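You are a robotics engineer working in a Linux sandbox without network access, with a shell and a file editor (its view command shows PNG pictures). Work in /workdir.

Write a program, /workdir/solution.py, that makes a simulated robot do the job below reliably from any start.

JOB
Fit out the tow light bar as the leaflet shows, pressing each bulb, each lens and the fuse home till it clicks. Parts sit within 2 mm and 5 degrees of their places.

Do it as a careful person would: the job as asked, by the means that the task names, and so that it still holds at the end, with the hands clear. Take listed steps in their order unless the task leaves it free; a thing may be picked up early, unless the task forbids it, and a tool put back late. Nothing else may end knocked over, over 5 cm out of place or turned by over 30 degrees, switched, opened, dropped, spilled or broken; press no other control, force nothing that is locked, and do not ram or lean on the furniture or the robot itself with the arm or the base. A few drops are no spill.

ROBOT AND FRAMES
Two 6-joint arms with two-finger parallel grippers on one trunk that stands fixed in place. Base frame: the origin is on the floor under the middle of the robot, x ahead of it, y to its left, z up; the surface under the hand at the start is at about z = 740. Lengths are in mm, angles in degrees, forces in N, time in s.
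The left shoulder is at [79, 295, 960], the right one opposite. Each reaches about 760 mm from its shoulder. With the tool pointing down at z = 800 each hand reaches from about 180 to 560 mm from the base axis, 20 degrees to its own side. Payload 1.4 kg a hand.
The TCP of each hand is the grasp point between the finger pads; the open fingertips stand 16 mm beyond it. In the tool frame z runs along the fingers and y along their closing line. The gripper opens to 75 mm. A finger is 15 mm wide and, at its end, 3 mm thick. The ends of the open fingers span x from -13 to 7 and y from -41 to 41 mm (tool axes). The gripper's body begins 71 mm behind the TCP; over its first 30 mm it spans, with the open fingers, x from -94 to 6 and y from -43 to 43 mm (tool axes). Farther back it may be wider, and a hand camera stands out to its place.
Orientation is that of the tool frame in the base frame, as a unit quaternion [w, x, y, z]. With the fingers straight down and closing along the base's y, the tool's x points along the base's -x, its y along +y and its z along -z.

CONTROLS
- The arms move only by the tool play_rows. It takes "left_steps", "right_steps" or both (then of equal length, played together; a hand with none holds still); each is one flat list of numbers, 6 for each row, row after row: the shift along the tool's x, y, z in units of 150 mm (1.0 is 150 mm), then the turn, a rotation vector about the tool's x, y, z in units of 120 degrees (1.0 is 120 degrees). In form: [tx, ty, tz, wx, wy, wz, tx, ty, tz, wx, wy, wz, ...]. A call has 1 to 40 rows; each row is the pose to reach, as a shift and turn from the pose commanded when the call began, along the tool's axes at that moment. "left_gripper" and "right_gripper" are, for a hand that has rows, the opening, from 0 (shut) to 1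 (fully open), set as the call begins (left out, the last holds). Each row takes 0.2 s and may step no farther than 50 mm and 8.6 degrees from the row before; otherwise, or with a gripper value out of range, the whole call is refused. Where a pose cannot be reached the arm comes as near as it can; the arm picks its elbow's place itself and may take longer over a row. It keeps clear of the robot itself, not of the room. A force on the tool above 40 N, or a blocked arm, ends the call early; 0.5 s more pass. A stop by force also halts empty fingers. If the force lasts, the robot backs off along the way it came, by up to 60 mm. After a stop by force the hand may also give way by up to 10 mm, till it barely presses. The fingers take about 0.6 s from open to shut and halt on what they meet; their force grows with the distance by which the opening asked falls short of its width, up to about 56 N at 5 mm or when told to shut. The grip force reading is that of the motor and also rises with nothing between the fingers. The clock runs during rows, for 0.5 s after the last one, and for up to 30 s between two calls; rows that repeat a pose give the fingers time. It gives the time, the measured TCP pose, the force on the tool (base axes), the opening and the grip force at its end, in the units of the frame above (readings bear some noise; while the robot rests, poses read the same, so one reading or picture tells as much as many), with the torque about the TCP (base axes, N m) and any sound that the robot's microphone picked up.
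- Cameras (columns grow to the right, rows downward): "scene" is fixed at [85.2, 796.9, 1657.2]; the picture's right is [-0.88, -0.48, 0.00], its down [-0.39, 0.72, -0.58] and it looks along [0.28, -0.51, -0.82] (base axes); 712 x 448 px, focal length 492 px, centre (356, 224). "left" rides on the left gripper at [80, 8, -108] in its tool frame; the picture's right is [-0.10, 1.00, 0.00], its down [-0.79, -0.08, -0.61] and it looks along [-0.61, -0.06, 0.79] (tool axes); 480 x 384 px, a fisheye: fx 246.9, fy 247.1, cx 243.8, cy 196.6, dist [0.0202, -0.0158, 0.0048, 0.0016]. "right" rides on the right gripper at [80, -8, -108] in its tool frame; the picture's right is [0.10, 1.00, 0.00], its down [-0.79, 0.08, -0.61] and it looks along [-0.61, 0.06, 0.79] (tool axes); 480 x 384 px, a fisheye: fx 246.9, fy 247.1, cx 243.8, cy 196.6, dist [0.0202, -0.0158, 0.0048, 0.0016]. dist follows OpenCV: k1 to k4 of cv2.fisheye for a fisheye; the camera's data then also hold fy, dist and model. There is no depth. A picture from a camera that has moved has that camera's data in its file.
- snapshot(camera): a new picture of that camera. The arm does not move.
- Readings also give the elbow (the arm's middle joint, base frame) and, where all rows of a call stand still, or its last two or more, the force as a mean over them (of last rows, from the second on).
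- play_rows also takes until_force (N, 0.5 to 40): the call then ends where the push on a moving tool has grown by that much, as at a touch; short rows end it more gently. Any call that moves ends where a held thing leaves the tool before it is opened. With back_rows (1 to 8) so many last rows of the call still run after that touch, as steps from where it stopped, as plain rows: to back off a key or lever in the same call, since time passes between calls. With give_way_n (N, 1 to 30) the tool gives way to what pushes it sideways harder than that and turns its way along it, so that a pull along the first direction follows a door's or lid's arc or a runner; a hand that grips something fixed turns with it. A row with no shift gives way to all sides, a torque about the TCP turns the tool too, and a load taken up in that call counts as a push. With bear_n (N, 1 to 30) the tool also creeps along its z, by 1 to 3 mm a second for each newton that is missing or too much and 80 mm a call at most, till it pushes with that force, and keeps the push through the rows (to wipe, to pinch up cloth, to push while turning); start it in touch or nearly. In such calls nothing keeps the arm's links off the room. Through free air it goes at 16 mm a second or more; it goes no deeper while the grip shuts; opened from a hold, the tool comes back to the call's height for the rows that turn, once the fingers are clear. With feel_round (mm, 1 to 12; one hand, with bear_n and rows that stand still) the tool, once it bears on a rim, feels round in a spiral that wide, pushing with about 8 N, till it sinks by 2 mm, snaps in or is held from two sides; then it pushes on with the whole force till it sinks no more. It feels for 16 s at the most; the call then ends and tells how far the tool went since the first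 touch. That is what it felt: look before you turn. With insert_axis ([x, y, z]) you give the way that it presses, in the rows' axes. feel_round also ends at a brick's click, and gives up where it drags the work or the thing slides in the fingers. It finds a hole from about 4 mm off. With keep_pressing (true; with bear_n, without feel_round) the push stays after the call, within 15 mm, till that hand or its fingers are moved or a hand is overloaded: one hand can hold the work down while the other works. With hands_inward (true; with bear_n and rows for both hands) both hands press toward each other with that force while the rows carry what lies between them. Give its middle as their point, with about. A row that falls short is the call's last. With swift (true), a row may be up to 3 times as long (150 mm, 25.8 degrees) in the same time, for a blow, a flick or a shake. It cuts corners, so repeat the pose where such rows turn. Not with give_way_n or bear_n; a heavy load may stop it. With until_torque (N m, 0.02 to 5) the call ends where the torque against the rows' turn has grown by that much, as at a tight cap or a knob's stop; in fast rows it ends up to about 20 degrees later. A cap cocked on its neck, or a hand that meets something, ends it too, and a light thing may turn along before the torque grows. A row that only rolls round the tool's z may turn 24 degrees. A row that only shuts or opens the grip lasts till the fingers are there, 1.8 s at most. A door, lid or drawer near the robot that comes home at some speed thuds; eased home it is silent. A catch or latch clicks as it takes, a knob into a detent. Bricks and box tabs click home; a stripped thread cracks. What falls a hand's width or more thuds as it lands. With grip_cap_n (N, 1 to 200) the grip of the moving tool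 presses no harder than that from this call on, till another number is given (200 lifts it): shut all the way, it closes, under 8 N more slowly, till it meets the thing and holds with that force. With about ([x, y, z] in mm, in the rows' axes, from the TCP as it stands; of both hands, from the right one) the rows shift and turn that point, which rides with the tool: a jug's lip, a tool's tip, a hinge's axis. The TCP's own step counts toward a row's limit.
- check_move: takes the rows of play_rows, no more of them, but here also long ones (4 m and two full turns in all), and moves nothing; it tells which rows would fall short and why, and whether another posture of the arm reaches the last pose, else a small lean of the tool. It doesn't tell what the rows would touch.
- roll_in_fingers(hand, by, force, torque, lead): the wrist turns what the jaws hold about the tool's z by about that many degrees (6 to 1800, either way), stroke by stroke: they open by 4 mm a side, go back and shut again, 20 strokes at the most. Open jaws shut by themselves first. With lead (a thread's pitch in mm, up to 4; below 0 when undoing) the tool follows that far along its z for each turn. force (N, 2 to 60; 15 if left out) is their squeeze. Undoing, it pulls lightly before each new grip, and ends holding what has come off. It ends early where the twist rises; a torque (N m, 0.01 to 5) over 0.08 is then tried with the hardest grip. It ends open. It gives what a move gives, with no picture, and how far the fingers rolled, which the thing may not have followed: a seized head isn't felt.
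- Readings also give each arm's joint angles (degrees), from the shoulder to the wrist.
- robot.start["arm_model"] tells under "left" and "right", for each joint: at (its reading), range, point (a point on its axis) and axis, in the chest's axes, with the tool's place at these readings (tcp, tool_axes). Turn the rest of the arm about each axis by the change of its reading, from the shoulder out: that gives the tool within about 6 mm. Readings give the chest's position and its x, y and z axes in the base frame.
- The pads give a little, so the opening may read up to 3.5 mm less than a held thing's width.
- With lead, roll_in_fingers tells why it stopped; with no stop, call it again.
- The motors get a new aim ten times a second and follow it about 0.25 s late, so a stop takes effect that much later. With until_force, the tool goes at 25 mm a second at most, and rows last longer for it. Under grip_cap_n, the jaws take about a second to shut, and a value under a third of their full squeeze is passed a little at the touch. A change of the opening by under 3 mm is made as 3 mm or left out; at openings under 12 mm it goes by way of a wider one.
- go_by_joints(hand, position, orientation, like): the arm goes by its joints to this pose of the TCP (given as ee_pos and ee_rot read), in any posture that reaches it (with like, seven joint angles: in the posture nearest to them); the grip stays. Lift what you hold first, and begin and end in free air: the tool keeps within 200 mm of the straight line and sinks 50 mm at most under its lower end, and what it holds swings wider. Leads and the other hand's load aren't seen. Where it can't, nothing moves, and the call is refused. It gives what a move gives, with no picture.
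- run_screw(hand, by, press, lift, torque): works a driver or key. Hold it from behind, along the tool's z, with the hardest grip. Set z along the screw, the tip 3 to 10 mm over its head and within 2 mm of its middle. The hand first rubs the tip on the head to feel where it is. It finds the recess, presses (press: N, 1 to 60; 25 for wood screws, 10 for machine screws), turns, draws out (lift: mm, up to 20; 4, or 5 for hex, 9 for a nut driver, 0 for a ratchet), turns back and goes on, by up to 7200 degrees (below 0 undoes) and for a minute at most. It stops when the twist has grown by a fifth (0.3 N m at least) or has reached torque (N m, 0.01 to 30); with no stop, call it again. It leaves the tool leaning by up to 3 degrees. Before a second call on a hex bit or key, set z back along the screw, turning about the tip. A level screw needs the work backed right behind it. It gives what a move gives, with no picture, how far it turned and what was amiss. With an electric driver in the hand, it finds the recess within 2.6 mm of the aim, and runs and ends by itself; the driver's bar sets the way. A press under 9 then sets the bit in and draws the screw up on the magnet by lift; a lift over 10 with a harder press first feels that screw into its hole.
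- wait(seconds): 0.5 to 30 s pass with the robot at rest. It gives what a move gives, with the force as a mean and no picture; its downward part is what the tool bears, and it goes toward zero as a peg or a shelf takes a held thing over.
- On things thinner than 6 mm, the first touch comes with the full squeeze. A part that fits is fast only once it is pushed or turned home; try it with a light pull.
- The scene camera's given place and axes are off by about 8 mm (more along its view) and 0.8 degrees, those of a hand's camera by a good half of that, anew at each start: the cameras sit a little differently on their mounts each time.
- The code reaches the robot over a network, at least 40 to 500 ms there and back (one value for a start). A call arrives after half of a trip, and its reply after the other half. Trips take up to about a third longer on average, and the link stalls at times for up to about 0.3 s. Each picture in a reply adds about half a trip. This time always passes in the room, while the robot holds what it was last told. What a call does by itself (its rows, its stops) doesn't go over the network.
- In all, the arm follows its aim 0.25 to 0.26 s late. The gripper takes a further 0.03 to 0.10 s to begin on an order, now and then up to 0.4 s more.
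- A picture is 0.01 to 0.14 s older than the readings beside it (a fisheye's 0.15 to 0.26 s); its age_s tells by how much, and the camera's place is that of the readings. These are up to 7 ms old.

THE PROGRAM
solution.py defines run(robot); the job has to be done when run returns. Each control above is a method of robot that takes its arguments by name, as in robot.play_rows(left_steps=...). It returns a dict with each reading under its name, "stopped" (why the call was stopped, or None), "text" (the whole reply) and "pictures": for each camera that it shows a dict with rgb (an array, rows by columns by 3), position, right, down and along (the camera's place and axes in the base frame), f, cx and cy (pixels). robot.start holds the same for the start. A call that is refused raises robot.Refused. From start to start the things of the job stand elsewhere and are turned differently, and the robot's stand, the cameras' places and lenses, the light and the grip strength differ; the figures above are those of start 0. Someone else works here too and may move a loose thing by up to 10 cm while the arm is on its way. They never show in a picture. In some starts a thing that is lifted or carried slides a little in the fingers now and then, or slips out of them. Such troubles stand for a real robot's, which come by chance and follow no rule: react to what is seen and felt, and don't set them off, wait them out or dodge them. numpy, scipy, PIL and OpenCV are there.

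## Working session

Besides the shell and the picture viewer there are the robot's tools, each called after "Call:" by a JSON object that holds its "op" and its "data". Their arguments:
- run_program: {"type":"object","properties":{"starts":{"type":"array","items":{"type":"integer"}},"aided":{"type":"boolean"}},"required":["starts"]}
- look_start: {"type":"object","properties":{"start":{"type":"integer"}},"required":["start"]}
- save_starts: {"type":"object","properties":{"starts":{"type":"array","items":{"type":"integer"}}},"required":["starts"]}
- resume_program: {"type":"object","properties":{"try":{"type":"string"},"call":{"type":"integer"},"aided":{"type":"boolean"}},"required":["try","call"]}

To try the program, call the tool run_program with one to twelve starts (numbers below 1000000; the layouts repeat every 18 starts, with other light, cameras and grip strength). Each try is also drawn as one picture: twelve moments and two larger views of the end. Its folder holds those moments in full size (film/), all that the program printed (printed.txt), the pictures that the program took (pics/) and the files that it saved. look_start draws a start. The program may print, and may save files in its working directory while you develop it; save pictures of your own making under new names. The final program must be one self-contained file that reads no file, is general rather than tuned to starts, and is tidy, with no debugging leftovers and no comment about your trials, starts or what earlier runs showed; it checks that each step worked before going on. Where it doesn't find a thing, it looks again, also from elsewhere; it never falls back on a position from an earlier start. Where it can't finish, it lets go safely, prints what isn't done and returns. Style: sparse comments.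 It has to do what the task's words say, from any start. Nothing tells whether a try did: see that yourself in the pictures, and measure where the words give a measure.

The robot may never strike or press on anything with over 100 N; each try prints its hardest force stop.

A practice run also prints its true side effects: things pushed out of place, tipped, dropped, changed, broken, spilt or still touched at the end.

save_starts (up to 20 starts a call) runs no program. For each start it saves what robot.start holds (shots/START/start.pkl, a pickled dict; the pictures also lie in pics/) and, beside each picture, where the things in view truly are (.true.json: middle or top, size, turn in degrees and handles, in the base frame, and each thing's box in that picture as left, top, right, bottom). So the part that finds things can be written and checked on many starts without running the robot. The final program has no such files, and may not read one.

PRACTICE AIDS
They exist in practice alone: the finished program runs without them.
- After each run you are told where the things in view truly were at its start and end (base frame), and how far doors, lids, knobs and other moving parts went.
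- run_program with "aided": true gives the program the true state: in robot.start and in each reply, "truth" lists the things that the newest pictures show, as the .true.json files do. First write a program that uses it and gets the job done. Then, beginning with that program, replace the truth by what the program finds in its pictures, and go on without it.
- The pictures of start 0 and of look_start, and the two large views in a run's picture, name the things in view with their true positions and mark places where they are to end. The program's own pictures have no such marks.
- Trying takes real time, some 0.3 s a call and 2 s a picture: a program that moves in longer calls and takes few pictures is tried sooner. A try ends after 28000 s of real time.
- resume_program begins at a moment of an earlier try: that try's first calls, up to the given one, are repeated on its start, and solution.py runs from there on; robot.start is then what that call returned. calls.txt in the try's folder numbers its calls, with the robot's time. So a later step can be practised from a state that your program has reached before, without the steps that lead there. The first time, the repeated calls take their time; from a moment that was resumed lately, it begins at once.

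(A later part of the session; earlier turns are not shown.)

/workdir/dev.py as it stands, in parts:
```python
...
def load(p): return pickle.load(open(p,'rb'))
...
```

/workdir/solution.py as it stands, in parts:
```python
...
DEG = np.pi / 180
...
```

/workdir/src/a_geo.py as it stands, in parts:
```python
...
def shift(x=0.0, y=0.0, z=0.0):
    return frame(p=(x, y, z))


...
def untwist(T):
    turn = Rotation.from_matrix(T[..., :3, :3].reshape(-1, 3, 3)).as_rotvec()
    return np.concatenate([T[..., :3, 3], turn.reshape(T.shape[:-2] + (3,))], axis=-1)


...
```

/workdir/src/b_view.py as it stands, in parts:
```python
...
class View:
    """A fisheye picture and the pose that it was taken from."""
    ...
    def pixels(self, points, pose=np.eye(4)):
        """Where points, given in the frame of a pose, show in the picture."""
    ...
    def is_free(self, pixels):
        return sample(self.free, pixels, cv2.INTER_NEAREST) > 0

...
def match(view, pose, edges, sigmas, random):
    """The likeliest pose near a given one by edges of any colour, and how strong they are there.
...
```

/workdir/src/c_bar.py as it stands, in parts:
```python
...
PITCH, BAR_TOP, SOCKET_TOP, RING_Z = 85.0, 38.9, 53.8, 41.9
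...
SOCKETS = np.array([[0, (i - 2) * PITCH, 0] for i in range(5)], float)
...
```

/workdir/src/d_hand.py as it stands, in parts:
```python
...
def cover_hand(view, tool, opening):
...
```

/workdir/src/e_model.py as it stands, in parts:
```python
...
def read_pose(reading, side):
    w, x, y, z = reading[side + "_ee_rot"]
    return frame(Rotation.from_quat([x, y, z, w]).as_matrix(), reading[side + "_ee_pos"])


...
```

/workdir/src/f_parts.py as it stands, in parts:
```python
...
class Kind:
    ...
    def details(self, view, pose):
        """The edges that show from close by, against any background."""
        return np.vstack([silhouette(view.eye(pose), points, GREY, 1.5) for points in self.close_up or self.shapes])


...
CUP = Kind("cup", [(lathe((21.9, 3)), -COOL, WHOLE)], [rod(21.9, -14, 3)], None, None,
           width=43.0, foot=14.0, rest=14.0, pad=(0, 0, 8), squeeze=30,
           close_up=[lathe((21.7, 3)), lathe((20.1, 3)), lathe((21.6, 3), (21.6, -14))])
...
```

```bash
cd /workdir; cat src/j_plan.py
```

```text
# ---------------------------------------------------------------- planning

HOVER, FINGER_GAP = 70.0, 5.0
PRESS_OPENING, PRESS_POINT, HARDEST_PRESS = 5.0, np.array([3.0, 0.0, FINGERTIP]), 36.0


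@dataclass(eq=False)
class Slot:
    """A place on the bar, with the heights of a part's foot where it enters and where it is home."""

    kind: Kind
    place: np.ndarray
    mouth: float
    home: float
    name: str
    touch: float = 4.0      # the push that tells it from a miss

    @property
    def pose(self):
        return shift(*self.place[:2], self.home + self.kind.foot)


def leaflet_steps():
    def at_sockets(kind, numbers, mouth, home, **more):
        return [Slot(kind, SOCKETS[n], mouth, home, f"{kind.name} {n + 1}", **more) for n in numbers]

    lenses = [at_sockets(kind, numbers, 56.0, 40.0) for kind, numbers in ((WHITE, [2]), (RED, [1, 3]), (AMBER, [0, 4]))]
    return [at_sockets(CUP, range(5), SOCKET_TOP, BAR_TOP, touch=2.0), at_sockets(BULB, range(5), SOCKET_TOP, 42.3),
            *lenses, [Slot(FUSE, HOLDER, HOLDER[2], 41.0, "fuse")]]


@dataclass
class Move:
    cost: float
    arm: Arm = None
    part: Part = None
    grip: np.ndarray = None     # the tool in the part's frame
    width: float = 0.0
    opening: float = 0.0
    goal: np.ndarray = None
    slot: Slot = None


LEANS = np.arange(-40, 77, 4) * DEG


def true_grips(kind):
    """Grips square to the part's axis, by lean and by turn round that axis."""
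    leaning = frame(tool_axes(0.0, LEANS)) @ shift(*-np.array(kind.pad))
    return spin(np.linspace(0, 2 * np.pi, kind.spins, endpoint=False)) @ leaning[:, None]


# Pinches that will do to move a part across the table: the middle of the pinch along the part's axis, its width,
# how much a skew widens it, the headings and side slopes that are allowed, and how far short the fingers may stay.
PINCHES = {
    CUP: [(0, 43, 0, range(0, 180, 15), [0], (0, 7, 12))],
    BULB: [(0, 25, 0, range(-45, 46, 15), range(-30, 31, 15), (-4, 0, 4)), (-8, 46, 0, (75, 90, 105), [0], (-4, 0, 4))],
    FUSE: [(0, 29, 21, (-24, -12, 0, 12, 24), [0], (-5, 0, 5)), (-6.3, 34, 29, (78, 90, 102), [0], (-7, 7))],
}


def rough_grips(kind):
    """Grips on a part as it lies, with their widths, openings and costs."""
    rest, rows = kind.resting(0, 0), []
    for along, width, breadth, headings, slopes, shorts in PINCHES.get(kind, [(0, 51, 0, range(0, 180, 15), [0], (0, 8))]):
        for heading, flip, slope, short in itertools.product(headings, (0, 180), slopes, shorts):
            skew = (heading - np.median(headings)) * DEG * bool(kind.lying)
            place = shift(*(rest @ (0, 0, along, 1))[:3]) @ spin((heading + flip) * DEG) @ shift(x=-short)
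            for tilt in range(-44, 53, 8):
                tool = place @ frame(rot([slope * DEG, 0, 0]) @ tool_axes(0.0, tilt * DEG)) @ shift(*-np.array(kind.pad))
                opening = width + breadth * abs(np.sin(skew)) + 2 * FINGER_GAP
                lowest = apply(tool, FINGER_POINTS[:, :3] + np.outer(FINGER_POINTS[:, 3], (0, opening / 2, 0)))[:, 2].min()
                cost = 2 * bool(along) + (skew / 0.5) ** 2 + (short / 5) ** 2
                rows.append((inv(rest) @ shift(z=np.clip(2 - lowest, 0, 4)) @ tool, width, opening, cost))
    return [np.array(column) for column in zip(*rows)]


def strain(arm, tools, openings, solids, least=-1.0):
    """How awkward it is to bring the open hand straight down to each of these poses."""
    cost = np.full(tools.shape[:-2], np.inf)
    able = (tools[..., 2, 2] < -0.2) & (np.abs(tools[..., 2, 1]) < 0.6)
    able[able] = joint_room(joints_for(inv(arm.model.placed()) @ tools[able])) > -5 * DEG
    if not able.any():
        return cost
    tools, balls = tools[able], arm.balls(np.broadcast_to(openings, able.shape)[able])
    q = arm.model.joints(np.array([tools, shift(z=HOVER) @ tools]))
    limit = joint_room(q).min(axis=0) / DEG
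    heights = apply(tools, balls[..., :3])[..., 2] - balls[..., 3]
    gap = np.where(heights > least + 1.5, 4 + 1.5 * heights, -np.inf).min(axis=-1)
    for read in arm.aim_at(q):
        gap = np.minimum(gap, room(read, balls, robot_body(np.eye(4))) - 8)
    for rise in (0, 10, 25, 45, HOVER):
        clear = (gap > least) & (limit > least + 3)
        gap[clear] = np.minimum(gap[clear], room(shift(z=rise) @ tools[clear], balls[clear], solids))
    awkward = (((9 - gap).clip(0) / 2.5) ** 2 + ((14 - limit).clip(0) / 5) ** 2 + (q[0, :, 4] / (30 * DEG)) ** 2
               + (q[0, :, 5] / (90 * DEG)) ** 2 + (tools[:, 2, 1] / 0.3) ** 2)
    cost[able] = np.where((gap > least) & (limit > least + 3), awkward, np.inf)
    return cost


class Planner:
    """Chooses the next move: a part to its slot, or to a spot from which that can be done."""

    DETOUR = 8.0

    def __init__(self, arms, scene, random):
        self.arms, self.scene, self.random = arms, scene, random
        self.rough = {kind: rough_grips(kind) for kind in KINDS}
        self.mishaps = []

    def strains(self, part, grips, openings, more=()):
        """The cost of each grip on a part, for each arm; after mishaps the choice is left partly to chance."""
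        solids = [solid for solid in [*self.scene.obstacles(but=part), *more] if solid.distance(part.place) < 280]
        costs = np.array([strain(arm, part.pose @ grips, openings, solids) for arm in self.arms])
        return costs + sum(map(part.overlaps, self.mishaps)) * (2 + 4 * self.random.random(costs.shape))

    def fitting(self, part, slots, puts):
        kind, grips = part.kind, true_grips(part.kind)
        opening = kind.width + 2 * FINGER_GAP
        takes = self.strains(part, grips, opening)
        costs = takes.min(axis=-1) + puts.min(axis=-1) + ((LEANS - kind.lean) / (20 * DEG if kind.lying else 30 * DEG)) ** 2
        slot, arm, lean = best = np.unravel_index(np.argmin(costs), costs.shape)
        take, put = grips[lean, takes[arm, lean].argmin()], grips[lean, puts[best].argmin()]
        goal = slots[slot].pose @ put @ inv(take)
        return Move(costs[best], self.arms[arm], part, take, kind.width, opening, goal, slots[slot])

    def puts(self, slots):
        kind = slots[0].kind
        return np.array([self.strains(Part(kind, slot.pose), true_grips(kind), kind.width + 2 * FINGER_GAP) for slot in slots])

    def spots(self, kind):
        """Free places on the table, near to where both arms reach."""
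        points = table_grid(20.0, kind.rest).reshape(-1, 3)
        points = points[(points[:, 0] > TABLE_X[0] + 70) & (np.abs(points[:, 1]) < 520)]
        gap = np.min([solid.distance(points) for solid in self.scene.obstacles()], axis=0)
        middle = apply(self.scene.robot_base, np.array([[330, 0, TABLE_Z]]))
        worth = np.minimum(gap, 90) - 0.12 * norm(points - middle, axis=1) - 999 * (gap < kind.width / 2 + 25)
        spots = []
        for _ in range(7):
            best = points[np.argmax(worth)]
            worth[norm(points - best, axis=1) < 90] = -np.inf
            spots += [kind.resting(*best[:2], yaw) for yaw in np.arange(0, 360, 30) * DEG]
        return np.array(spots)

    def shifting(self, parts, slots):
        """The best move of one of the parts to a spot from which it can be fitted."""
        kind, moves = slots[0].kind, [Move(np.inf)]
        spots, puts, same = self.spots(kind), self.puts(slots), 1 if kind.lying else 12
        onward = np.repeat([self.fitting(Part(kind, spot), slots, puts).cost for spot in spots[::same]], same)
        grips, widths, openings, roughness = self.rough[kind]
        for part in parts:
            solids = self.scene.obstacles(but=part)
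            for arm, take in zip(self.arms, self.strains(part, grips, openings) + roughness):
                for n in np.argsort(take)[:min(8, np.isfinite(take).sum())]:
                    costs = take[n] + 0.5 * strain(arm, spots @ grips[n], openings[n], solids) + onward.clip(0, 40)
                    moves.append(Move(costs.min() + self.DETOUR, arm, part, grips[n], widths[n], openings[n],
                                      spots[costs.argmin()]))
        return min(moves, key=lambda move: move.cost)

    def laying(self, arm):
        """A move that puts what the arm holds back on the table."""
        kind, grip = arm.load.kind, inv(arm.load.pose)
        turns = spin(np.linspace(0, 2 * np.pi, kind.spins if kind.lying else 1, endpoint=False))
        goals = (self.spots(kind)[:, None] @ turns).reshape(-1, 4, 4)
        opening = arm.opening + 2 * FINGER_GAP
        goals = np.vstack([shift(z=rise) @ goals for rise in (0, 4, 10)])
        costs = strain(arm, goals @ grip, opening, self.scene.obstacles()) + 9 * (goals[:, 2, 3] - kind.rest)
        if not np.isfinite(costs.min()):
            raise Trouble(f"no place to put the {kind.name} down")
        return Move(costs.min(), arm, None, grip, arm.opening, opening, goals[costs.argmin()])

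    def pressing(self, part, last):
        """The arm and the pose with which the fingertips best push on a part's top: with no load on the wrist."""
        top, best = part.place + part.kind.top * UP, (np.inf, None, None)
        axes = tool_axes(np.arange(0, 360, 10)[:, None] * DEG, np.arange(4, 50, 4) * DEG).reshape(-1, 3, 3)
        tools = frame(axes, top) @ shift(*-PRESS_POINT)
        for arm in self.arms:
            costs = strain(arm, tools, PRESS_OPENING, self.scene.obstacles(but=part)) + 2 * (arm is not last)
            for n in np.flatnonzero(np.isfinite(costs)):
                q = arm.model.joints(tools[n])
                give = HARDEST_PRESS * arm.give(q, top)
                cost = costs[n] + (norm(give[3:]) / (8 * DEG)) ** 2 + 99 * (joint_room(q - give) < 0)
                best = min(best, (cost, arm, tools[n]), key=lambda choice: choice[0])
        if best[1] is None:
            raise Trouble(f"no way to press on the {part.kind.name}")
        return best[1:]

    def candidates(self, slots):
        return [part for part in self.scene.loose if part.kind is slots[0].kind][:len(slots)]

    def rescuing(self, steps):
        """A move that fetches a part from where the fitted parts would fence it in."""
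        fence = []
        for slots in steps:
            fence += [solid for slot in slots for solid in Part(slot.kind, slot.pose).solids()]
            grips, _, openings, roughness = self.rough[slots[0].kind]
            for part in self.candidates(slots):
                if abs(part.place[0]) < 170 and not part.on_bar:
                    now, later = ((self.strains(part, grips, openings, more) + roughness).min() for more in ((), fence))
                    if later > now + 4:
                        return self.shifting([part], slots)
        return Move(np.inf)

    def next_move(self, steps):
        slots = steps[0]
        parts = [part for part in self.scene.loose if part.on_bar] or self.candidates(slots)
        if parts and not parts[0].on_bar:
            rescue = self.rescuing(steps)
            if rescue.part:
                return rescue
        puts = self.puts(slots)
        moves = [Move(np.inf)] + [self.fitting(part, slots, puts) for part in parts]
        if parts and min(move.cost for move in moves) > self.DETOUR + 3:
            moves.append(self.shifting(parts, slots))
        return min(moves, key=lambda move: move.cost)
```

```bash
cd /workdir; cat src/k_job.py; cat build.py devtail.py dev.py world.py
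```

```text
# ----------------------------------------------------------------- the job

PARKED_SWIVEL = 65 * DEG
HARDEST_PRESS = 33.0


def note(*words):
    pass


class Job:
    def __init__(self, robot):
        self.arms = [Arm(robot, "left"), Arm(robot, "right")]
        self.scene = Scene(self.arms[0].model.robot_base())
        self.random = np.random.default_rng(1)
        self.planner = Planner(self.arms, self.scene, self.random)
        self.steps = leaflet_steps()
        self.place = np.zeros(3)

    # Getting about

    def park(self, arm):
        parked = tucked(arm.outward * PARKED_SWIVEL)
        if np.abs(arm.q - parked).max() > 8 * DEG:
            known = arm.model.sightings
            arm.follow(route(arm, self.scene, parked, arm.opening) if known else [tucked(arm.q[0]), parked])

    def go(self, arm, q):
        self.park(self.arms[arm is self.arms[0]])
        opening = None if arm.load else FULL_OPENING
        arm.follow(route(arm, self.scene, q, opening or arm.opening), opening=opening)

    def look(self, arm):
        """A view, with the arm's pose corrected by the bar where that shows."""
        view = arm.look()
        solids = self.scene.parts()
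        if arm.load:
            solids += [Solid(arm.pose @ arm.load.pose, *body) for body in arm.load.kind.bodies]
        fit = fit_bar(view, np.eye(4), [2, 2, 2, 0.005, 0.005, 0.005], (5, 3, 2, 1.5), solids)
        if fit.hits > 60 and fit.share > 0.4:
            view.pose = inv(fit.pose) @ view.pose
            arm.model.learn(arm.q, view.pose, fit.information)
            arm.fix = view.pose @ inv(arm.model.tool(arm.q) @ arm.model.mount())
        note("bar", fit.hits, fit.share, apply(fit.pose, arm.pose[None, :3, 3])[0] - arm.pose[:3, 3])
        return view

    # Finding things

    def sight_bar(self, arm, views):
        """Looks for the bar with an arm whose errors are not yet known."""
        view = arm.look()
        views.append(view)
        fit, rival = sorted(search_bar(view), key=lambda fit: abs(fit.pose[1, 3]) if arm.model.sightings else -fit.hits)[:2]
        note("sight", arm.side, fit.hits, fit.share, rival.hits, fit.pose[:3, 3])
        if fit.hits < 80 or fit.share < 0.45:
            return False
        if arm.model.sightings or rival.hits < 0.87 * fit.hits:
            arm.model.learn(arm.q, inv(fit.pose) @ view.pose, fit.information)
        else:
            arm.model.guess = inv(fit.pose) @ arm.model.guess
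        return True

    def find_bar(self, views):
        for swivel, arm in itertools.product((-20, 10, -50, -35, -5, 30), self.arms):
            self.park(self.arms[arm is self.arms[0]])
            arm.follow([tucked(arm.q[0]), tucked(arm.outward * swivel * DEG)], opening=FULL_OPENING)
            arm.model.learn_mount(arm.snapshot(), arm.opening)
            if self.sight_bar(arm, views):
                return arm
        raise Trouble("the bar is not in sight")

    def calibrate(self, arm, views):
        for _ in range(16):
            if len(arm.model.sightings) >= 7:
                return
            known = [arm.q] + [sighting[0] for sighting in arm.model.sightings]
            self.go(arm, Lookouts(arm, self.scene, self.random).for_bar(known))
            self.sight_bar(arm, views)
        if len(arm.model.sightings) < 3:
            raise Trouble(f"the {arm.side} camera does not make out the bar")

    def survey(self, arm, points, views, most):
        for q in Lookouts(arm, self.scene, self.random).covering(points, views, most):
            self.go(arm, q)
            views.append(self.look(arm))

    def own_side(self, arm):
        points = np.vstack([table_grid(35.0, 8).reshape(-1, 3), corners((-58, 50), range(-280, 231, 12), (8,))])
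        return points[(points[:, 0] < 240) & (arm.outward * (points[:, 1] - self.scene.robot_base[1, 3]) > -40)]

    def begin(self):
        for arm in self.arms:
            arm.model.learn_mount(arm.robot.start["pictures"][arm.side], arm.opening)
        views = []
        first = self.find_bar(views)
        for arm in sorted(self.arms, key=lambda arm: arm is not first):
            self.scene.robot_base = first.model.robot_base()
            if arm is not first:
                arm.model.guess = self.scene.robot_base @ arm.model.base
            self.calibrate(arm, views)
            for view in views:
                view.pose = view.arm.model.tool(view.q) @ view.arm.model.mount()
            self.survey(arm, self.own_side(arm), views, 7)
        self.scene.robot_base = np.mean([arm.model.robot_base() for arm in self.arms], axis=0)
        self.scene.place_furniture(views)
        self.scene.update(views)

    def search(self):
        views = []
        for arm in self.arms:
            self.survey(arm, self.own_side(arm), views, 9)
        self.scene.place_furniture(views)
        self.scene.update(views)

    def inspect(self, arm, place, radius, most):
        views = []
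        self.survey(arm, np.r_[place[:2], 8] + np.vstack([circle(r, 12) for r in (radius, radius / 2)]), views, most)
        self.scene.update(views)

    # Handling

    def check_load(self, arm, view=None):
        """Makes sure that the part is still held, and sees how."""
        load = arm.load
        if arm.opening < 0.6 * load.kind.width:
            arm.load, self.place = None, arm.pose[:3, 3]
            raise Trouble(f"lost the {load.kind.name}")
        if view is not None:
            view = copy.copy(view)
            view.pose = arm.model.mount()
            sigma = np.array([1, 0.3, 1, 0.01, 0.025, 0.01])
            pose, strength = match(view, load.pose, load.kind.details(view, load.pose), sigma, self.random)
            note("held", strength, pose[:3, 3] - load.place, untwist(pose @ inv(load.pose))[3:] / DEG)
            load.pose = pose

    def take(self, move):
        arm, part, scene = move.arm, move.part, self.scene
        hover = arm.model.joints(shift(z=HOVER) @ part.pose @ move.grip)
        planned, self.place = part.place, part.place
        self.go(arm, hover)
        view = self.look(arm)
        scene.update([view])
        if part in scene.loose and scene.shown(scene.bare(view), part) < 0.4:
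            self.inspect(arm, part.place, 25, 2)
            self.go(arm, hover)
            self.look(arm)
        if part not in scene.loose or norm(part.place - planned) > 15:
            raise Trouble(f"the {part.kind.name} is no longer there")
        tool = part.pose @ move.grip
        note("take", part.place - planned, part.belief)
        if not np.isfinite(strain(arm, tool[None], move.opening, scene.obstacles(but=part))[0]):
            raise Trouble(f"no room to take the {part.kind.name} this way")
        arm.glide(shift(z=HOVER - 10) @ tool, opening=move.opening)
        for rise, within in ((28, 1.5), (0, 0.9)):
            arm.glide(shift(z=rise) @ tool, 8.0)
            arm.settle(shift(z=rise) @ tool, within)
        note("at", (arm.pose - tool)[:3, 3])
        if norm((arm.pose - tool)[:3, 3]) > 4:
            raise Trouble(f"the fingers do not get round the {part.kind.name}")
        arm.grip(0, 7, grip_cap_n=part.kind.squeeze)
        held = inv(arm.pose) @ part.pose
        held[1, 3] = inv(move.grip)[1, 3]
        note("width", arm.opening)
        scene.loose.remove(part)
        arm.load = Part(part.kind, held, failures=part.failures)
        self.check_load(arm)
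        arm.glide(shift(z=30) @ arm.pose, 8.0)
        if move.slot:
            self.check_load(arm, arm.look())
        arm.glide(shift(z=HOVER) @ tool)
        self.check_load(arm)

    def release(self, arm):
        """Lets go of the load and leaves it upward."""
        part = Part(arm.load.kind, arm.pose @ arm.load.pose, 1.0, arm.load.failures)
        arm.grip(arm.opening + 2 * FINGER_GAP + 2)
        arm.load = None
        return part

    def set_down(self, move):
        arm = move.arm
        tool = move.goal @ inv(arm.load.pose)
        self.place = move.goal[:3, 3]
        self.go(arm, arm.model.joints(shift(z=HOVER) @ tool))
        self.check_load(arm)
        view = self.look(arm)
        view.cover(arm.load.kind.hull, arm.pose @ arm.load.pose, 8)
        self.scene.update([view])
        if room(tool[None], arm.balls(move.opening), self.scene.obstacles())[0] < 2:
            raise Trouble("the spot is taken")
        arm.glide(shift(z=12) @ tool)
        arm.glide(tool, 4.0)
        arm.settle(tool, 1.5, 2)
        part = self.release(arm)
        part.pose = move.goal
        self.scene.loose.append(part)
        arm.glide(shift(z=HOVER) @ tool)
        arm.grip(FULL_OPENING)
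        self.scene.update([self.look(arm)])

    def enter(self, move):
        """Feels for the slot's mouth by touches, each where the mouth most likely is. Gives the goal as found."""
        arm, slot = move.arm, move.slot
        mouth = np.r_[slot.place[:2], slot.mouth]
        offsets = corners(np.arange(-6, 6.1, 0.5), np.arange(-6, 6.1, 0.5), (0,))
        odds = (1 + (norm(offsets, axis=1) / 2.2) ** 2 + (offsets @ arm.pose[:3, 1] / 2.2) ** 2) ** -2
        for _ in range(12):
            offset = offsets[np.argmax(odds)]

            def over(height):
                return shift(*offset) @ shift(z=slot.mouth + height - slot.home) @ move.goal @ inv(arm.load.pose)

            arm.glide(over(6), 5.0)
            arm.settle(over(4), 0.7)
            above = arm.aim
            for _ in range(12):
                height = arm.foot[2] - slot.mouth
                arm.glide(over(height - 4), 2.0)
                note(" step", offset[:2], arm.foot - mouth, arm.reading[arm.side + "_ft_force"])
                if arm.foot[2] < slot.mouth - 5.5 - 0.5 * max(arm.push, 0):
                    return shift(*(arm.foot - mouth)[:2]) @ move.goal
                if arm.push > slot.touch and arm.foot[2] > slot.mouth + height - 2:
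                    break
            note("touch", offset[:2], arm.foot - mouth, arm.push)
            odds *= 1 - 0.9 * np.exp(-0.5 * (norm((offsets + mouth - arm.foot)[:, :2], axis=1) / 1.1) ** 2)
            arm.move(shift(z=8) @ above, 6.0)
            self.check_load(arm, arm.look())
        raise Trouble(f"{slot.name} does not go in")

    def fit(self, move):
        arm, slot = move.arm, move.slot
        self.place = slot.place

        def tool_at(height, goal=move.goal):
            return shift(z=height - slot.home) @ goal @ inv(arm.load.pose)

        self.go(arm, arm.model.joints(tool_at(slot.home + HOVER)))
        self.check_load(arm)
        if slot.kind.width < 50:
            arm.glide(tool_at(slot.mouth + 18))
        self.check_load(arm, self.look(arm))
        if slot.kind.width > 50:
            arm.settle(tool_at(slot.home + 55), 1.5)
        clicks = arm.clicks
        goal = self.enter(move)
        if slot.kind is CUP:
            arm.glide(tool_at(slot.home + 5, goal), 3.0)
        else:
            arm.glide(tool_at(max(slot.home, arm.foot[2] - 10), goal), 3.0)
            for force in np.arange(6, HARDEST_PRESS + 1, 3):
                if arm.clicks > clicks:
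                    break
                arm.press(tool_at(arm.foot[2], goal), arm.foot, force)
                note(" press", force, arm.foot - slot.place * (1, 1, 0), arm.reading[arm.side + "_ft_force"], arm.clicks - clicks)
            arm.press(tool_at(slot.home, goal), arm.foot, 0.0)
            if arm.clicks == clicks:
                raise Trouble(f"{slot.name} does not click")
        note("end", arm.foot - slot.place * (1, 1, 0))
        part = self.release(arm)
        part.pose = slot.pose
        self.scene.fitted.append(part)
        arm.glide(shift(z=HOVER - 10) @ arm.pose, 8.0)
        view = self.look(arm)
        pose, strength = match(view, part.pose, part.kind.details(view, part.pose), np.array([1, 1, 1, 0.03, 0.03, 0.01]), self.random)
        note("seated", strength, pose[:3, 3] - part.place, np.arccos(pose[2, 2]) / DEG)

    def recover(self, arm):
        """Gets the hand clear, lays down what it holds, and looks at the place of the trouble."""
        for _ in range(4):
            try:
                arm.relax()
                if arm.load:
                    self.check_load(arm)
                elif 2 < arm.opening < FULL_OPENING - 6:
                    arm.grip(arm.opening + 5)
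                if arm.pose[2, 3] < 110:
                    arm.glide(shift(z=min(HOVER, 120 - arm.pose[2, 3])) @ arm.pose, 8.0)
                if arm.load:
                    self.check_load(arm, arm.look())
                    self.set_down(self.planner.laying(arm))
                else:
                    self.inspect(arm, self.place, 110, 3)
                return
            except Trouble as trouble:
                note("TROUBLE", "in recovery:", trouble)
        if arm.load:
            raise Trouble(f"the {arm.load.kind.name} cannot be put down")

    def work(self):
        self.begin()
        for slots in self.steps:
            setbacks = 0
            while slots:
                move = self.planner.next_move(slots)
                try:
                    if move.part is None:
                        self.search()
                        raise Trouble(f"no {slots[0].kind.name} to be had")
                    note("MOVE", move.part.kind.name, move.part.place, move.arm.side, move.cost, move.slot.name if move.slot else move.goal[:3, 3], np.arccos(-(move.goal @ move.grip)[2, 2]) / DEG)
                    self.take(move)
                    if move.slot:
                        self.fit(move)
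                        slots.remove(move.slot)
                    else:
                        self.set_down(move)
                        setbacks += 0.5
                except Trouble as trouble:
                    note("TROUBLE", trouble)
                    setbacks += 1
                    if setbacks > 12:
                        raise
                    if move.part:
                        move.part.failures += 1
                        self.recover(move.arm)


def run(robot):
    job = Job(robot)
    try:
        job.work()
    except Trouble as trouble:
        print("Stopped:", trouble)
        print("Not fitted:", ", ".join(slot.name for slots in job.steps for slot in slots))
    for arm in job.arms:
        job.park(arm)
"""python build.py [tail.py]: concatenates src (+ an experiment tail) + dev logging; 'final' leaves logging out."""
import glob,sys
a=sys.argv[1:]
files=sorted(glob.glob('/workdir/src/[a-z]_*.py'))
s=''.join(open(f).read() for f in files)
if a!=['final']:
    for t in a: s+='\n\n'+open(t).read()
    s+=open('/workdir/devtail.py').read()
open('/workdir/solution.py','w').write(s)
compile(s,'solution.py','exec');print(len(s.splitlines()),'lines')


import pickle, traceback
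np.set_printoptions(linewidth=200, suppress=True, precision=1)
class Logged:
    def __init__(s, robot):
        s.robot, s.start, s.Refused, s.log = robot, robot.start, robot.Refused, []
    def __getattr__(s, name):
        def call(**kw):
            if JOBS:
                job = JOBS[0]
                STATES[len(s.log)] = dict(loose=[(p.kind.name, p.pose.copy()) for p in job.scene.loose], base=job.scene.robot_base, rack=job.scene.rack, leaflet=job.scene.leaflet,
                    **{a.side: dict(pose=a.pose, aim=a.aim.copy(), q=a.q, fix=a.fix.copy(), mount=a.model.mount(), base=a.model.base, values=a.model.values.copy(), guess=a.model.guess.copy(), load=a.load and (a.load.kind.name, a.load.pose.copy())) for a in job.arms})
            try:
                r = getattr(s.robot, name)(**kw)
            except s.Refused as e:
                s.log.append((name, kw, {'refused': str(e)}))
                raise
            s.log.append((name, kw, r))
            return r
        return call
def fmt(w):
    if isinstance(w, (float, np.floating)): return f'{w:.2f}'
    if isinstance(w, (np.ndarray, list)): return '[' + ' '.join(f'{x:.1f}' for x in np.ravel(w)) + ']'
    return str(w)
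LINES = []
def note(*words):
    LINES.append(f'{len(ROBOT.log)} ' + ' '.join(map(fmt, words)))
JOBS, STATES = [], {}
_init = Job.__init__
def init(self, robot):
    _init(self, robot); JOBS.append(self)
Job.__init__ = init
_run = run
NOTES = {}
def run(robot):
    global ROBOT
    robot = ROBOT = Logged(robot)
    try:
        _run(robot)
    except Exception:
        print(traceback.format_exc()[-1500:])
    finally:
        pickle.dump((robot.start, robot.log), open('calls.pkl', 'wb'))
        open('log.txt', 'w').write('\n'.join(LINES) + '\n')
        pickle.dump(NOTES, open('notes.pkl', 'wb'))
        pickle.dump(STATES, open('states.pkl', 'wb'))
import glob,pickle,time,sys
from tools import *
for f in sorted(glob.glob('/workdir/src/[a-y]_*.py')): exec(compile(open(f).read(),f,'exec'))
np.set_printoptions(linewidth=220,suppress=True,precision=2)
def load(p): return pickle.load(open(p,'rb'))
def canvas(v,s=2): 
    return cv2.resize(v.rgb[...,::-1].clip(0,255).astype(np.uint8),None,fx=s,fy=s,interpolation=cv2.INTER_CUBIC)
def dots(im,u,c,s=2,r=1):
    for p in u:
        if np.all(np.abs(p)<2000): cv2.circle(im,(int((p[0]+.5)*s*16-8),int((p[1]+.5)*s*16-8)),int(r*16),c,-1,cv2.LINE_AA,4)
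def ortho(v,o,eu,ev,us,vs,res=.25,step=10,T=np.eye(4)):
    U,Vv=np.meshgrid(np.arange(us[0],us[1],res),np.arange(vs[0],vs[1],res))
    P=np.array(o,float)+U[...,None]*np.array(eu)+Vv[...,None]*np.array(ev)
    im=(255*(v.colours(v.pixels(P,T)).clip(0,255)/255)**.7).astype(np.uint8)[...,::-1].copy();ov=im.copy()
    for u in range(-500,500,step):
        x=int(round((u-us[0])/res));y=int(round((u-vs[0])/res))
        if 0<=x<im.shape[1]: cv2.line(ov,(x,0),(x,im.shape[0]),(0,255,255),1);cv2.putText(im,str(u),(x+2,12),0,.35,(255,255,0))
        if 0<=y<im.shape[0]: cv2.line(ov,(0,y),(im.shape[1],y),(0,255,255),1);cv2.putText(im,str(u),(2,y-2),0,.35,(255,255,0))
    return cv2.addWeighted(im,.8,ov,.2,0)
def survey(run):
    N=load(f'runs/{run}/notes.pkl');V=[]
    for side,q,pic,tool,mount in N['views']:
        v=View(pic,tool@mount);cover_hand(v,tool,75);v.side=side;v.picture=pic;V.append(v)
    return N,V
def mosaic(V,z=0,res=1.,xs=(-520,420),ys=(-700,700)):
    X,Y=np.meshgrid(np.arange(xs[1],xs[0],-res),np.arange(ys[1],ys[0],-res),indexing='ij');P=np.stack([X,Y,0*X+z],-1)
    best=np.zeros(X.shape);im=np.zeros(X.shape+(3,))
    for v in V:
        u=v.pixels(P);d=v.pose[:3,3]-P;w=v.is_free(u)*d[...,2]**2/norm(d,axis=-1)**3
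        m=w>best;im[m]=v.colours(u)[m];best=np.maximum(best,w)
    im=im.clip(0,255).astype(np.uint8)[...,::-1].copy()
    for x in range(-500,500,100):
        r=int((xs[1]-x)/res);cv2.line(im,(0,r),(12,r),(0,255,255));cv2.putText(im,str(x),(14,r+4),0,.4,(0,255,255))
    for y in range(-700,700,100):
        c=int((ys[1]-y)/res);cv2.line(im,(c,0),(c,12),(0,255,255));cv2.putText(im,str(y),(c-12,24),0,.4,(0,255,255))
    return im
def true_parts(run,N):
    S=load(f'runs/{run}/calls.pkl')[0];out=[]
    for t in S['truth']:
        k={'reflector':'cup','push-in':'bulb','amber':'amber lens','red':'red lens','white':'white lens','green':'fuse'}.get(t['name'].split()[0])
        if k: out.append((k,apply(N['base'],np.array([t['centre']]))[0],t['yaw'],t['tilt']))
    return out
RUNS=sorted([p.split('/')[-2] for p in glob.glob('/workdir/runs/01[4-6]_*/notes.pkl')],key=lambda r:int(r.split('start')[1]))
def model(d):
    m=ArmModel.__new__(ArmModel);m.__dict__.update(d);return m
def robot_base(N):
    ms=[model(d) for d in N['models'].values()]
    return shift(*np.mean([(m.tool(q)-m.base@chain(q)[0])[:3,3] for m in ms for q,_,_ in m.sightings],axis=0))
COL={'cup':(255,255,0),'bulb':(255,0,255),'white lens':(255,0,0),'red lens':(0,255,0),'amber lens':(0,0,255),'fuse':(0,255,255)}
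"""Rebuilds arms and scene from a run's states.pkl"""
from dev import *
K={k.name:k for k in KINDS}
def rebuild(run,call=None):
    S,L=load(f'runs/{run}/calls.pkl');ST=load(f'runs/{run}/states.pkl')
    if call is None: call=min(k for k in ST if ST[k]['loose'])
    st=ST[call];arms=[]
    class R: start=S
    for side in('left','right'):
        a=Arm(R,side);a.model.values=st[side]['values'];a.model.guess=st[side]['guess']
        a.model.given_mount=inv(twist(a.model.values[18:]))@st[side]['mount'];arms.append(a)
    sc=Scene(st['base']);sc.rack,sc.leaflet=st['rack'],st['leaflet'];sc.loose=[Part(K[n],P.copy(),3) for n,P in st['loose']]
    return arms,sc
```

View /workdir/start0/pics/000_scene.png

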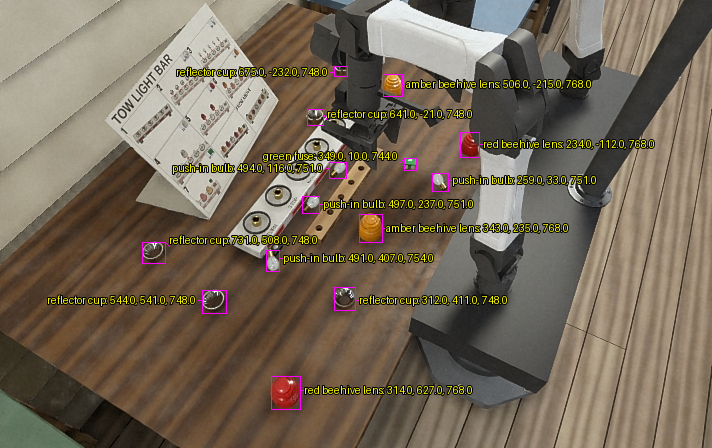

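```bash
cd /workdir; ls runs/018_start15 runs/018_start15/film; cat runs/018_start15/log.txt | head -150; cat tr.py pr.py t17.py
```

```text
runs/018_start15:
calls.pkl
calls.txt
film
film.png
log.txt
notes.pkl
pics
printed.txt
solution.py
states.pkl

runs/018_start15/film:
00_0s.png
01_61s.png
02_104s.png
03_193s.png
04_302s.png
05_460s.png
06_639s.png
07_875s.png
08_1079s.png
09_1327s.png
10_1550s.png
11_1833s.png
4 sight left 90 0.53 83 [-37.8 -73.8 9.7]
6 sight left 210 0.59 171 [-2.1 -2.0 0.5]
8 sight left 143 0.61 94 [1.4 2.3 -1.8]
10 sight left 192 0.57 178 [-3.9 -1.7 -2.9]
12 sight left 209 0.63 147 [0.1 3.8 -1.3]
15 sight left 246 0.60 178 [-2.0 -3.6 -0.5]
17 sight left 182 0.57 174 [2.4 -0.6 -0.9]
19 sight left 249 0.51 183 [-1.3 0.6 0.1]
21 bar 138 0.61 [0.4 0.6 -0.5]
23 bar 200 0.61 [-0.3 0.2 0.3]
25 bar 0 0.00 [0.0 0.0 0.0]
27 bar 0 0.00 [0.0 0.0 0.0]
30 bar 0 0.00 [0.0 0.0 0.0]
32 bar 40 0.71 [-1.7 0.7 -0.7]
34 bar 0 0.00 [0.0 0.0 0.0]
38 sight right 352 0.71 250 [-3.0 -7.3 -5.7]
40 sight right 239 0.81 195 [-5.0 1.5 -9.9]
42 sight right 255 0.65 196 [3.0 1.9 0.8]
44 sight right 222 0.68 139 [2.3 -2.1 -1.0]
46 sight right 273 0.76 180 [-0.5 0.5 -1.6]
48 sight right 129 0.66 79 [-0.4 0.5 1.5]
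51 sight right 90 0.77 21 [-0.9 -1.7 0.2]
53 bar 0 0.00 [0.0 0.0 0.0]
55 bar 0 0.00 [0.0 0.0 0.0]
57 bar 0 0.00 [0.0 0.0 0.0]
59 bar 48 0.98 [1.2 -0.2 0.1]
61 bar 0 0.00 [0.0 0.0 0.0]
64 bar 1 1.00 [0.3 -0.0 0.2]
66 bar 140 0.59 [-0.2 1.1 0.5]
66 MOVE cup [-214.4 -240.0 14.8] right 6.05 cup 1 0.00
68 bar 118 0.78 [0.8 -0.3 1.1]
68 TROUBLE the cup is no longer there
72 bar 162 0.74 [0.3 -0.5 0.9]
74 bar 221 0.73 [0.1 1.3 0.1]
76 bar 89 0.68 [-0.3 0.3 -0.2]
76 MOVE cup [-215.7 -240.1 12.7] right 6.06 cup 1 0.00
78 bar 108 0.72 [0.4 0.0 0.4]
78 take [0.0 0.0 0.0] 0.58
83 at [0.3 -0.1 -0.8]
84 width 42.20
86 held 0.56 [-2.0 0.1 -0.2] [-0.0 0.8 -0.1]
90 bar 68 0.56 [0.3 0.5 0.5]
90 held 0.66 [0.0 -0.1 -0.3] [-0.1 -0.3 0.2]
94  step [0.0 0.0] [1.5 0.5 2.5] [-0.2 0.5 0.0]
95  step [0.0 0.0] [-0.1 -0.2 -2.1] [0.3 -0.4 0.2]
96  step [0.0 0.0] [0.2 -0.1 -5.8] [0.0 -0.4 0.1]
97 end [0.3 -0.2 44.8]
100 bar 110 0.56 [0.3 -0.9 0.3]
100 seated 0.61 [-0.3 -0.7 -0.8] 0.53
100 MOVE cup [-276.8 138.4 15.2] right 6.51 cup 2 8.00
102 bar 81 0.66 [0.2 0.4 -0.2]
102 take [0.0 0.0 0.0] 0.62
105 at [-0.3 0.1 0.0]
106 width 42.20
108 held 0.61 [0.8 0.0 0.1] [-0.0 -0.6 -0.1]
112 bar 249 0.57 [-0.0 0.6 0.0]
112 held 0.72 [0.2 0.0 -0.3] [-0.1 -0.5 0.0]
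115  step [0.0 0.0] [-0.5 -0.0 -0.8] [-0.2 0.0 -0.1]
116  step [0.0 0.0] [0.3 -0.1 -3.6] [1.1 0.1 0.4]
117  step [0.0 0.0] [0.1 0.2 -8.6] [1.3 -0.2 0.4]
118 end [0.3 0.2 45.0]
121 bar 313 0.66 [0.5 -1.0 0.1]
121 seated 0.63 [-1.3 -0.8 0.1] 0.83
121 MOVE cup [-41.4 258.8 15.3] left 6.98 cup 5 8.00
125 bar 74 0.55 [-0.6 -0.6 0.6]
125 take [2.3 0.3 0.0] 3.27
131 at [0.1 -0.2 -0.0]
132 width 41.60
134 held 0.58 [0.3 0.1 0.9] [0.1 1.2 0.0]
138 bar 214 0.53 [-0.7 -1.1 0.6]
138 held 0.67 [-0.0 -0.0 0.1] [-0.1 -0.0 0.1]
144  step [0.0 0.0] [0.0 -0.4 4.6] [-1.5 0.2 0.4]
145  step [0.0 0.0] [1.9 -0.8 2.7] [0.0 0.3 0.8]
146  step [0.0 0.0] [1.6 -1.4 1.4] [-0.1 -0.7 1.7]
147  step [0.0 0.0] [1.7 -0.6 1.3] [-0.3 0.4 2.3]
147 touch [0.0 0.0] [1.7 -0.6 1.3] 2.30
149 held 0.70 [0.0 -0.1 0.1] [-0.1 -0.9 -0.0]
152  step [-0.5 0.0] [-0.4 -0.3 2.7] [1.2 -0.8 -0.8]
153  step [-0.5 0.0] [-0.2 0.6 0.1] [-0.3 0.6 0.4]
154  step [-0.5 0.0] [0.0 0.8 -0.4] [0.3 0.4 1.2]
155  step [-0.5 0.0] [-0.0 1.5 -8.7] [1.4 -0.7 -0.2]
156 end [-0.4 0.5 43.2]
159 bar 222 0.51 [0.7 1.2 0.1]
159 seated 0.64 [-1.4 -0.0 -0.0] 0.74
159 MOVE cup [61.7 -178.5 14.3] right 8.35 cup 3 12.00
163 bar 107 0.51 [0.5 -0.5 -0.1]
163 take [0.9 0.0 -0.3] 2.65
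168 at [-0.4 0.1 -1.1]
169 width 41.80
171 held 0.57 [-0.3 -0.0 0.9] [0.1 2.5 -0.1]
175 bar 166 0.55 [0.0 -0.5 -0.2]
175 held 0.69 [-0.8 0.1 0.9] [0.1 0.3 0.4]
181  step [0.0 0.0] [2.0 0.8 1.1] [0.4 0.3 0.9]
182  step [0.0 0.0] [1.7 1.0 0.9] [0.0 0.0 1.9]
183  step [0.0 0.0] [2.0 0.1 0.4] [0.4 0.0 4.1]
183 touch [0.0 0.0] [2.0 0.1 0.4] 4.10
185 held 0.72 [-0.5 0.0 -0.2] [0.3 -1.4 -0.1]
188  step [-0.5 0.0] [-0.4 0.4 1.0] [-0.6 -0.2 -0.4]
189  step [-0.5 0.0] [-0.7 0.7 -1.9] [0.0 -0.2 0.4]
190  step [-0.5 0.0] [-0.5 -0.3 -6.1] [0.6 0.7 0.2]
191 end [-1.1 0.4 44.0]
194 bar 180 0.55 [0.6 1.0 1.1]
194 seated 0.66 [-0.9 -1.0 -0.4] 1.81
194 MOVE cup [150.1 255.9 14.6] left 10.41 cup 4 32.00
199 bar 5 1.00 [0.5 -0.1 0.0]
199 take [1.6 -2.5 -0.6] 3.76
203 at [-0.3 -0.1 -1.4]
204 width 42.50
206 held 0.57 [0.3 0.1 0.1] [-0.2 0.7 0.0]
210 bar 174 0.46 [-0.2 0.7 0.0]
210 held 0.69 [0.2 -0.0 0.5] [-0.1 1.8 -0.0]
216  step [0.0 0.0] [0.6 -0.5 1.9] [0.1 -0.3 0.0]
217  step [0.0 0.0] [0.7 -0.3 1.3] [-2.0 0.6 4.6]
217 touch [0.0 0.0] [0.7 -0.3 1.3] 4.60
219 held 0.73 [0.1 0.2 -0.2] [0.1 -0.1 0.0]
225  step [-0.5 0.5] [-1.4 0.4 2.5] [0.3 0.1 -0.3]
226  step [-0.5 0.5] [-1.4 1.6 -0.9] [-0.3 0.6 -0.4]
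227  step [-0.5 0.5] [-0.9 0.9 -5.4] [0.6 0.6 0.9]
228  step [-0.5 0.5] [-1.0 0.1 -8.7] [1.0 -0.3 0.1]
229 end [-0.8 0.5 43.9]
232 bar 172 0.45 [-0.1 -0.5 0.6]
232 seated 0.62 [0.1 0.3 -0.2] 0.55
232 MOVE bulb [-117.0 237.9 12.2] left 2.26 bulb 2 56.00
235 bar 82 0.51 [-0.1 0.8 -0.6]
235 take [0.4 -0.0 -0.2] 2.79
238 at [-0.1 0.1 0.3]
239 width 24.00
241 held 0.68 [0.2 0.7 0.8] [-1.7 1.4 1.7]
246 bar 70 0.37 [1.4 1.4 -0.3]
246 held 0.61 [0.2 -0.3 0.1] [0.1 0.6 -0.3]
249  step [0.0 0.0] [-0.1 -0.1 0.4] [0.2 0.3 -0.5]
250  step [0.0 0.0] [0.9 0.1 -3.6] [0.2 -0.5 -0.3]
251  step [0.0 0.0] [0.0 -0.4 -7.0] [0.6 -0.6 -0.3]
253  press 6.00 [-1.3 -0.4 41.2] [-0.5 0.4 5.8] 0
254  press 9.00 [-2.2 -0.4 39.1] [-1.7 1.1 9.5] 0
255  press 12.00 [-3.4 0.6 37.0] [-0.7 0.5 12.4] 0
256  press 15.00 [-3.6 0.6 35.3] [-1.1 -0.3 15.6] 0
257  press 18.00 [-5.7 1.2 32.6] [0.0 1.6 18.1] 0
258  press 21.00 [-6.5 2.2 29.1] [-2.5 1.9 22.6] 1
261 end [2.3 0.2 42.5]
264 bar 72 0.43 [0.2 0.1 0.4]
264 seated 0.49 [0.0 0.2 0.2] 0.26
264 MOVE bulb [-104.2 -231.8 11.6] right 9.42 [-255.0 140.0 12.5] 4.00
268 bar 94 0.61 [0.4 -0.7 0.6]
268 take [0.0 0.4 -0.1] 2.34
271 at [0.0 0.4 0.3]
272 width 24.00
277 bar 39 0.66 [-0.5 0.4 -0.4]
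283 bar 32 0.60 [-0.8 0.1 -0.7]
283 MOVE bulb [-255.0 140.9 12.7] left 1.13 bulb 4 52.00
"""python tr.py RUN a b: per-call trace with the truth of the held/nearest part"""
from dev import *
np.set_printoptions(precision=1)
NAME={'reflector':'cup','push-in':'bulb','amber':'amber lens','red':'red lens','white':'white lens','green':'fuse'}
CZ={'cup':-5.5,'bulb':-7.7,'fuse':-6.3}
def barframe(ST):
    b=ST[max(ST)]['base'];p=-b[:3,3];return shift(-(510 if p[0]<535 else 560),-(round((p[1]-35)/50)*50+35),-741)
def truths(r,B): return [(NAME[t['name'].split()[0]],apply(B,np.array([t['centre']]))[0],t['tilt'],t['yaw']) for t in r.get('truth',[]) if t['name'].split()[0] in NAME]
def f(v): return '['+' '.join(f'{x:.1f}' for x in v)+']'
if __name__=='__main__':
  run=sys.argv[1];S,L=load(f'runs/{run}/calls.pkl');ST=load(f'runs/{run}/states.pkl');B=barframe(ST)
  notes={}
  for l in open(f'runs/{run}/log.txt'):
    if l.strip(): notes.setdefault(int(l.split()[0]),[]).append(l.split(None,1)[1].strip())
  for a,b in zip(sys.argv[2::2],sys.argv[3::2]):
   for k in range(int(a)-1,int(b)):
    n,kw,r=L[k];extra=' | '.join(x[:60] for x in notes.get(k+1,[]) if x.split()[0] not in('step','touch'))
    if n!='play_rows': print(k+1,n,extra);continue
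    side='left' if 'left_steps' in kw else 'right';s=ST.get(k+1,ST[k])[side];ld=s['load'] or ST[k][side]['load'];T=truths(r,B)
    c=(s['pose']@ld[1]@[0,0,CZ.get(ld[0],12.5),1])[:3] if ld else s['pose'][:3,3]
    T=[t for t in T if not ld or t[0]==ld[0]];t=min(T,key=lambda t:norm(t[1]-c)) if T else None
    o=np.array([0,0,0]) if abs(c[0])>25 else np.array([0,-245 if c[1]<-215 else round(c[1]/85)*85,0])
    tilt=f(untwist(s['pose']@ld[1])[3:5]/DEG) if ld and (s['pose']@ld[1])[2,2]>.7 else ''
    print(k+1,side[0],f(c-o),tilt,'true',*((t[0][:3] if not ld else '',f(t[1]-o).replace('.0',''),t[2]) if t else ()),'F',f(r[side+'_ft_force']),'w',r[side+'_grip_width'],'SNAP'*('heard' in r['text']),(r['stopped'] or '')[15:50],extra[:40] if not extra.startswith('press') else '')
    if k+1==int(b): print()
import sys,glob,re
for r in sorted(glob.glob(f'runs/{sys.argv[1]}_*')):
    out=[];cur=None
    for l in open(r+'/log.txt'):
        w=l.split()
        if len(w)<2: continue
        if w[1]=='MOVE':
            m=re.search(r'\] (left|right) \S+ (.*) (\S+)$',l);cur=[m.group(2).replace(' lens','').replace(' ','')+m.group(1)[0].upper()+m.group(3)[:2],None,'']
            if '[' not in cur[0] and 'cup' not in cur[0]: out.append(cur)
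        if w[1]=='press': 
            v=re.findall(r'-?\d+\.?\d*',l);cur[1]=f'{float(v[1]):.0f}/{float(v[7]):.0f}z{float(v[4]):.0f}'+('*' if v[8]!='0' else '')
        if w[1]=='TROUBLE' and cur and 'recovery' not in l: cur[2]+=' BLK' if 'blocked' in l else ' NOCLICK' if 'click' in l else ' T'
    print(r[9:],'; '.join(f'{a} {b}{c}' for a,b,c in out if b))
"""offline planner over all known layouts; args: layouts"""
from world import *
import t16
def scenes():
    out={}
    for r in t16.M:
        arms,sc=t16.setup(r)
        for a in arms:
            a.outward=1 if a.side=='left' else -1
        out[int(r.split('start')[1])]=lambda r=r:t16.setup(r)
    for r in sorted(glob.glob('runs/01[89]_*')+glob.glob('runs/02*_*')):
        n=int(r.split('start')[1])%18
        if n not in out or r[5:8]=='018': out[n]=lambda r=r:rebuild(r[5:])
    return out
def play(arms,sc,verbose=True):
    pl=Planner(arms,sc,np.random.default_rng(0));out=[];steps=leaflet_steps();worst=0
    for n in range(45):
        steps=[s for s in steps if s]
        if not steps: break
        m=pl.next_move(steps)
        if not np.isfinite(m.cost):
            kind=steps[0][0].kind;out.append(f'STUCK {kind.name} {[p.place.round() for p in sc.loose if p.kind is kind]}');steps=steps[1:];continue
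        out.append(f"{m.part.kind.name[0]}{m.arm.side[0].upper()}{'' if m.slot else '>'}{m.cost:.0f}"+(f'@{m.part.place[:2].round()}' if m.cost>24 else ''))
        m.part.pose=m.goal
        if m.slot:
            steps[0].remove(m.slot);sc.loose.remove(m.part);sc.fitted.append(m.part)
            if m.part.kind is not CUP:
                m.part.pose=m.slot.pose;a,T=pl.pressing(m.part,m.arm);q=a.model.joints(T);g=20*a.give(q,T[:3,3]+12*T[:3,2])
                out[-1]+=f"p{a.side[0] if a is not m.arm else ''}{np.arccos(-T[2,2])/DEG:.0f}/{norm(g[3:])/DEG:.0f}"
    return out
if __name__=='__main__':
    SC=scenes()
    for n in sorted(SC):
        if sys.argv[1:] and str(n) not in sys.argv[1:]: continue
        t=time.time();out=play(*SC[n]());print(n,round(time.time()-t),'s',' '.join(out),flush=True)
```

```bash
cd /workdir; cat > an27.py <<'E'
"""free-air lag (aim - reading) and cup-check stats"""
from tr import *
import glob
lag=[];pos=[];neg=[]
rnd=np.random.default_rng(0)
for run in sorted(glob.glob('runs/018_*')):
    S,L=load(run+'/calls.pkl');ST=load(run+'/states.pkl')
    for k in range(5,66):
        n,kw,r=L[k]
        if n=='play_rows':
            side='left' if 'left_steps' in kw else 'right';lag.append(untwist(inv(ST[k+1][side]['aim'])@read_pose(r,side)))
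    done=set();cur=None
    for l in open(run+'/log.txt'):
        w=l.split()
        if len(w)<2: continue
        if w[1]=='MOVE': cur=(w[2],w[-2],'left' if ' left ' in l else 'right')
        if w[1]=='seated' and cur[0]=='cup':
            k=int(w[0]);side=cur[2];done.add(int(cur[1])-1)
            if k not in ST: continue
            s=ST[k][side];pic=L[k-1][2]['pictures'][side];v=View(pic,s['pose']@s['mount']);cover_hand(v,s['pose'],L[k-2][2][side+'_grip_width'])
            for i in range(5):
                P=shift(*SOCKETS[i][:2],BAR_TOP+14)
                if abs(i-int(cur[1])+1)>1: continue
                e=CUP.details(v,P)
                if v.is_free(v.pixels(e[:,:3],P)).mean()<.6: continue
                p,st=match(v,P,e,[np.array([1,1,1,.03,.03,.01]),np.array([2,2,3,.15,.15,.01])],rnd)
                (pos if i in done else neg).append((st,*(p-P)[:3,3],np.arccos(p[2,2])/DEG,i==int(cur[1])-1))
lag=np.array(lag);print('lag rms',np.sqrt((lag**2).mean(0))/[1,1,1,DEG,DEG,DEG],'max',np.abs(lag).max(0)/[1,1,1,DEG,DEG,DEG])
for n,a in(('own',[p for p in pos if p[-1]]),('pos',[p for p in pos if not p[-1]]),('neg',neg)):
    a=np.array(a,float);print(n,len(a),'strength',np.percentile(a[:,0]*100,[0,10,50,90,100]),'xy',np.percentile(norm(a[:,1:3],axis=1),[50,90,100]),'z',np.percentile(a[:,3],[0,50,100]),'tilt',np.percentile(a[:,4],[50,90,100]))
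E
python an27.py
```

```text
lag rms [1.1 1.  1.5 0.2 0.2 0.3] max [3.5 4.2 5.7 0.9 0.8 0.7]
own 49 strength [58.9 60.9 68.5 73.9 78.3] xy [0.6 1.4 2.5] z [-0.9 -0.1  1.3] tilt [1.  2.2 2.8]
pos 37 strength [56.2 60.9 73.6 78.1 82. ] xy [0.6 1.2 2.2] z [-0.6  0.1  1.4] tilt [1.  1.9 2.6]
neg 39 strength [47.2 54.6 59.6 64.  71.8] xy [2.3 6.  7.3] z [-3.1 -0.7 15. ] tilt [ 1.3 11.6 19.3]
```

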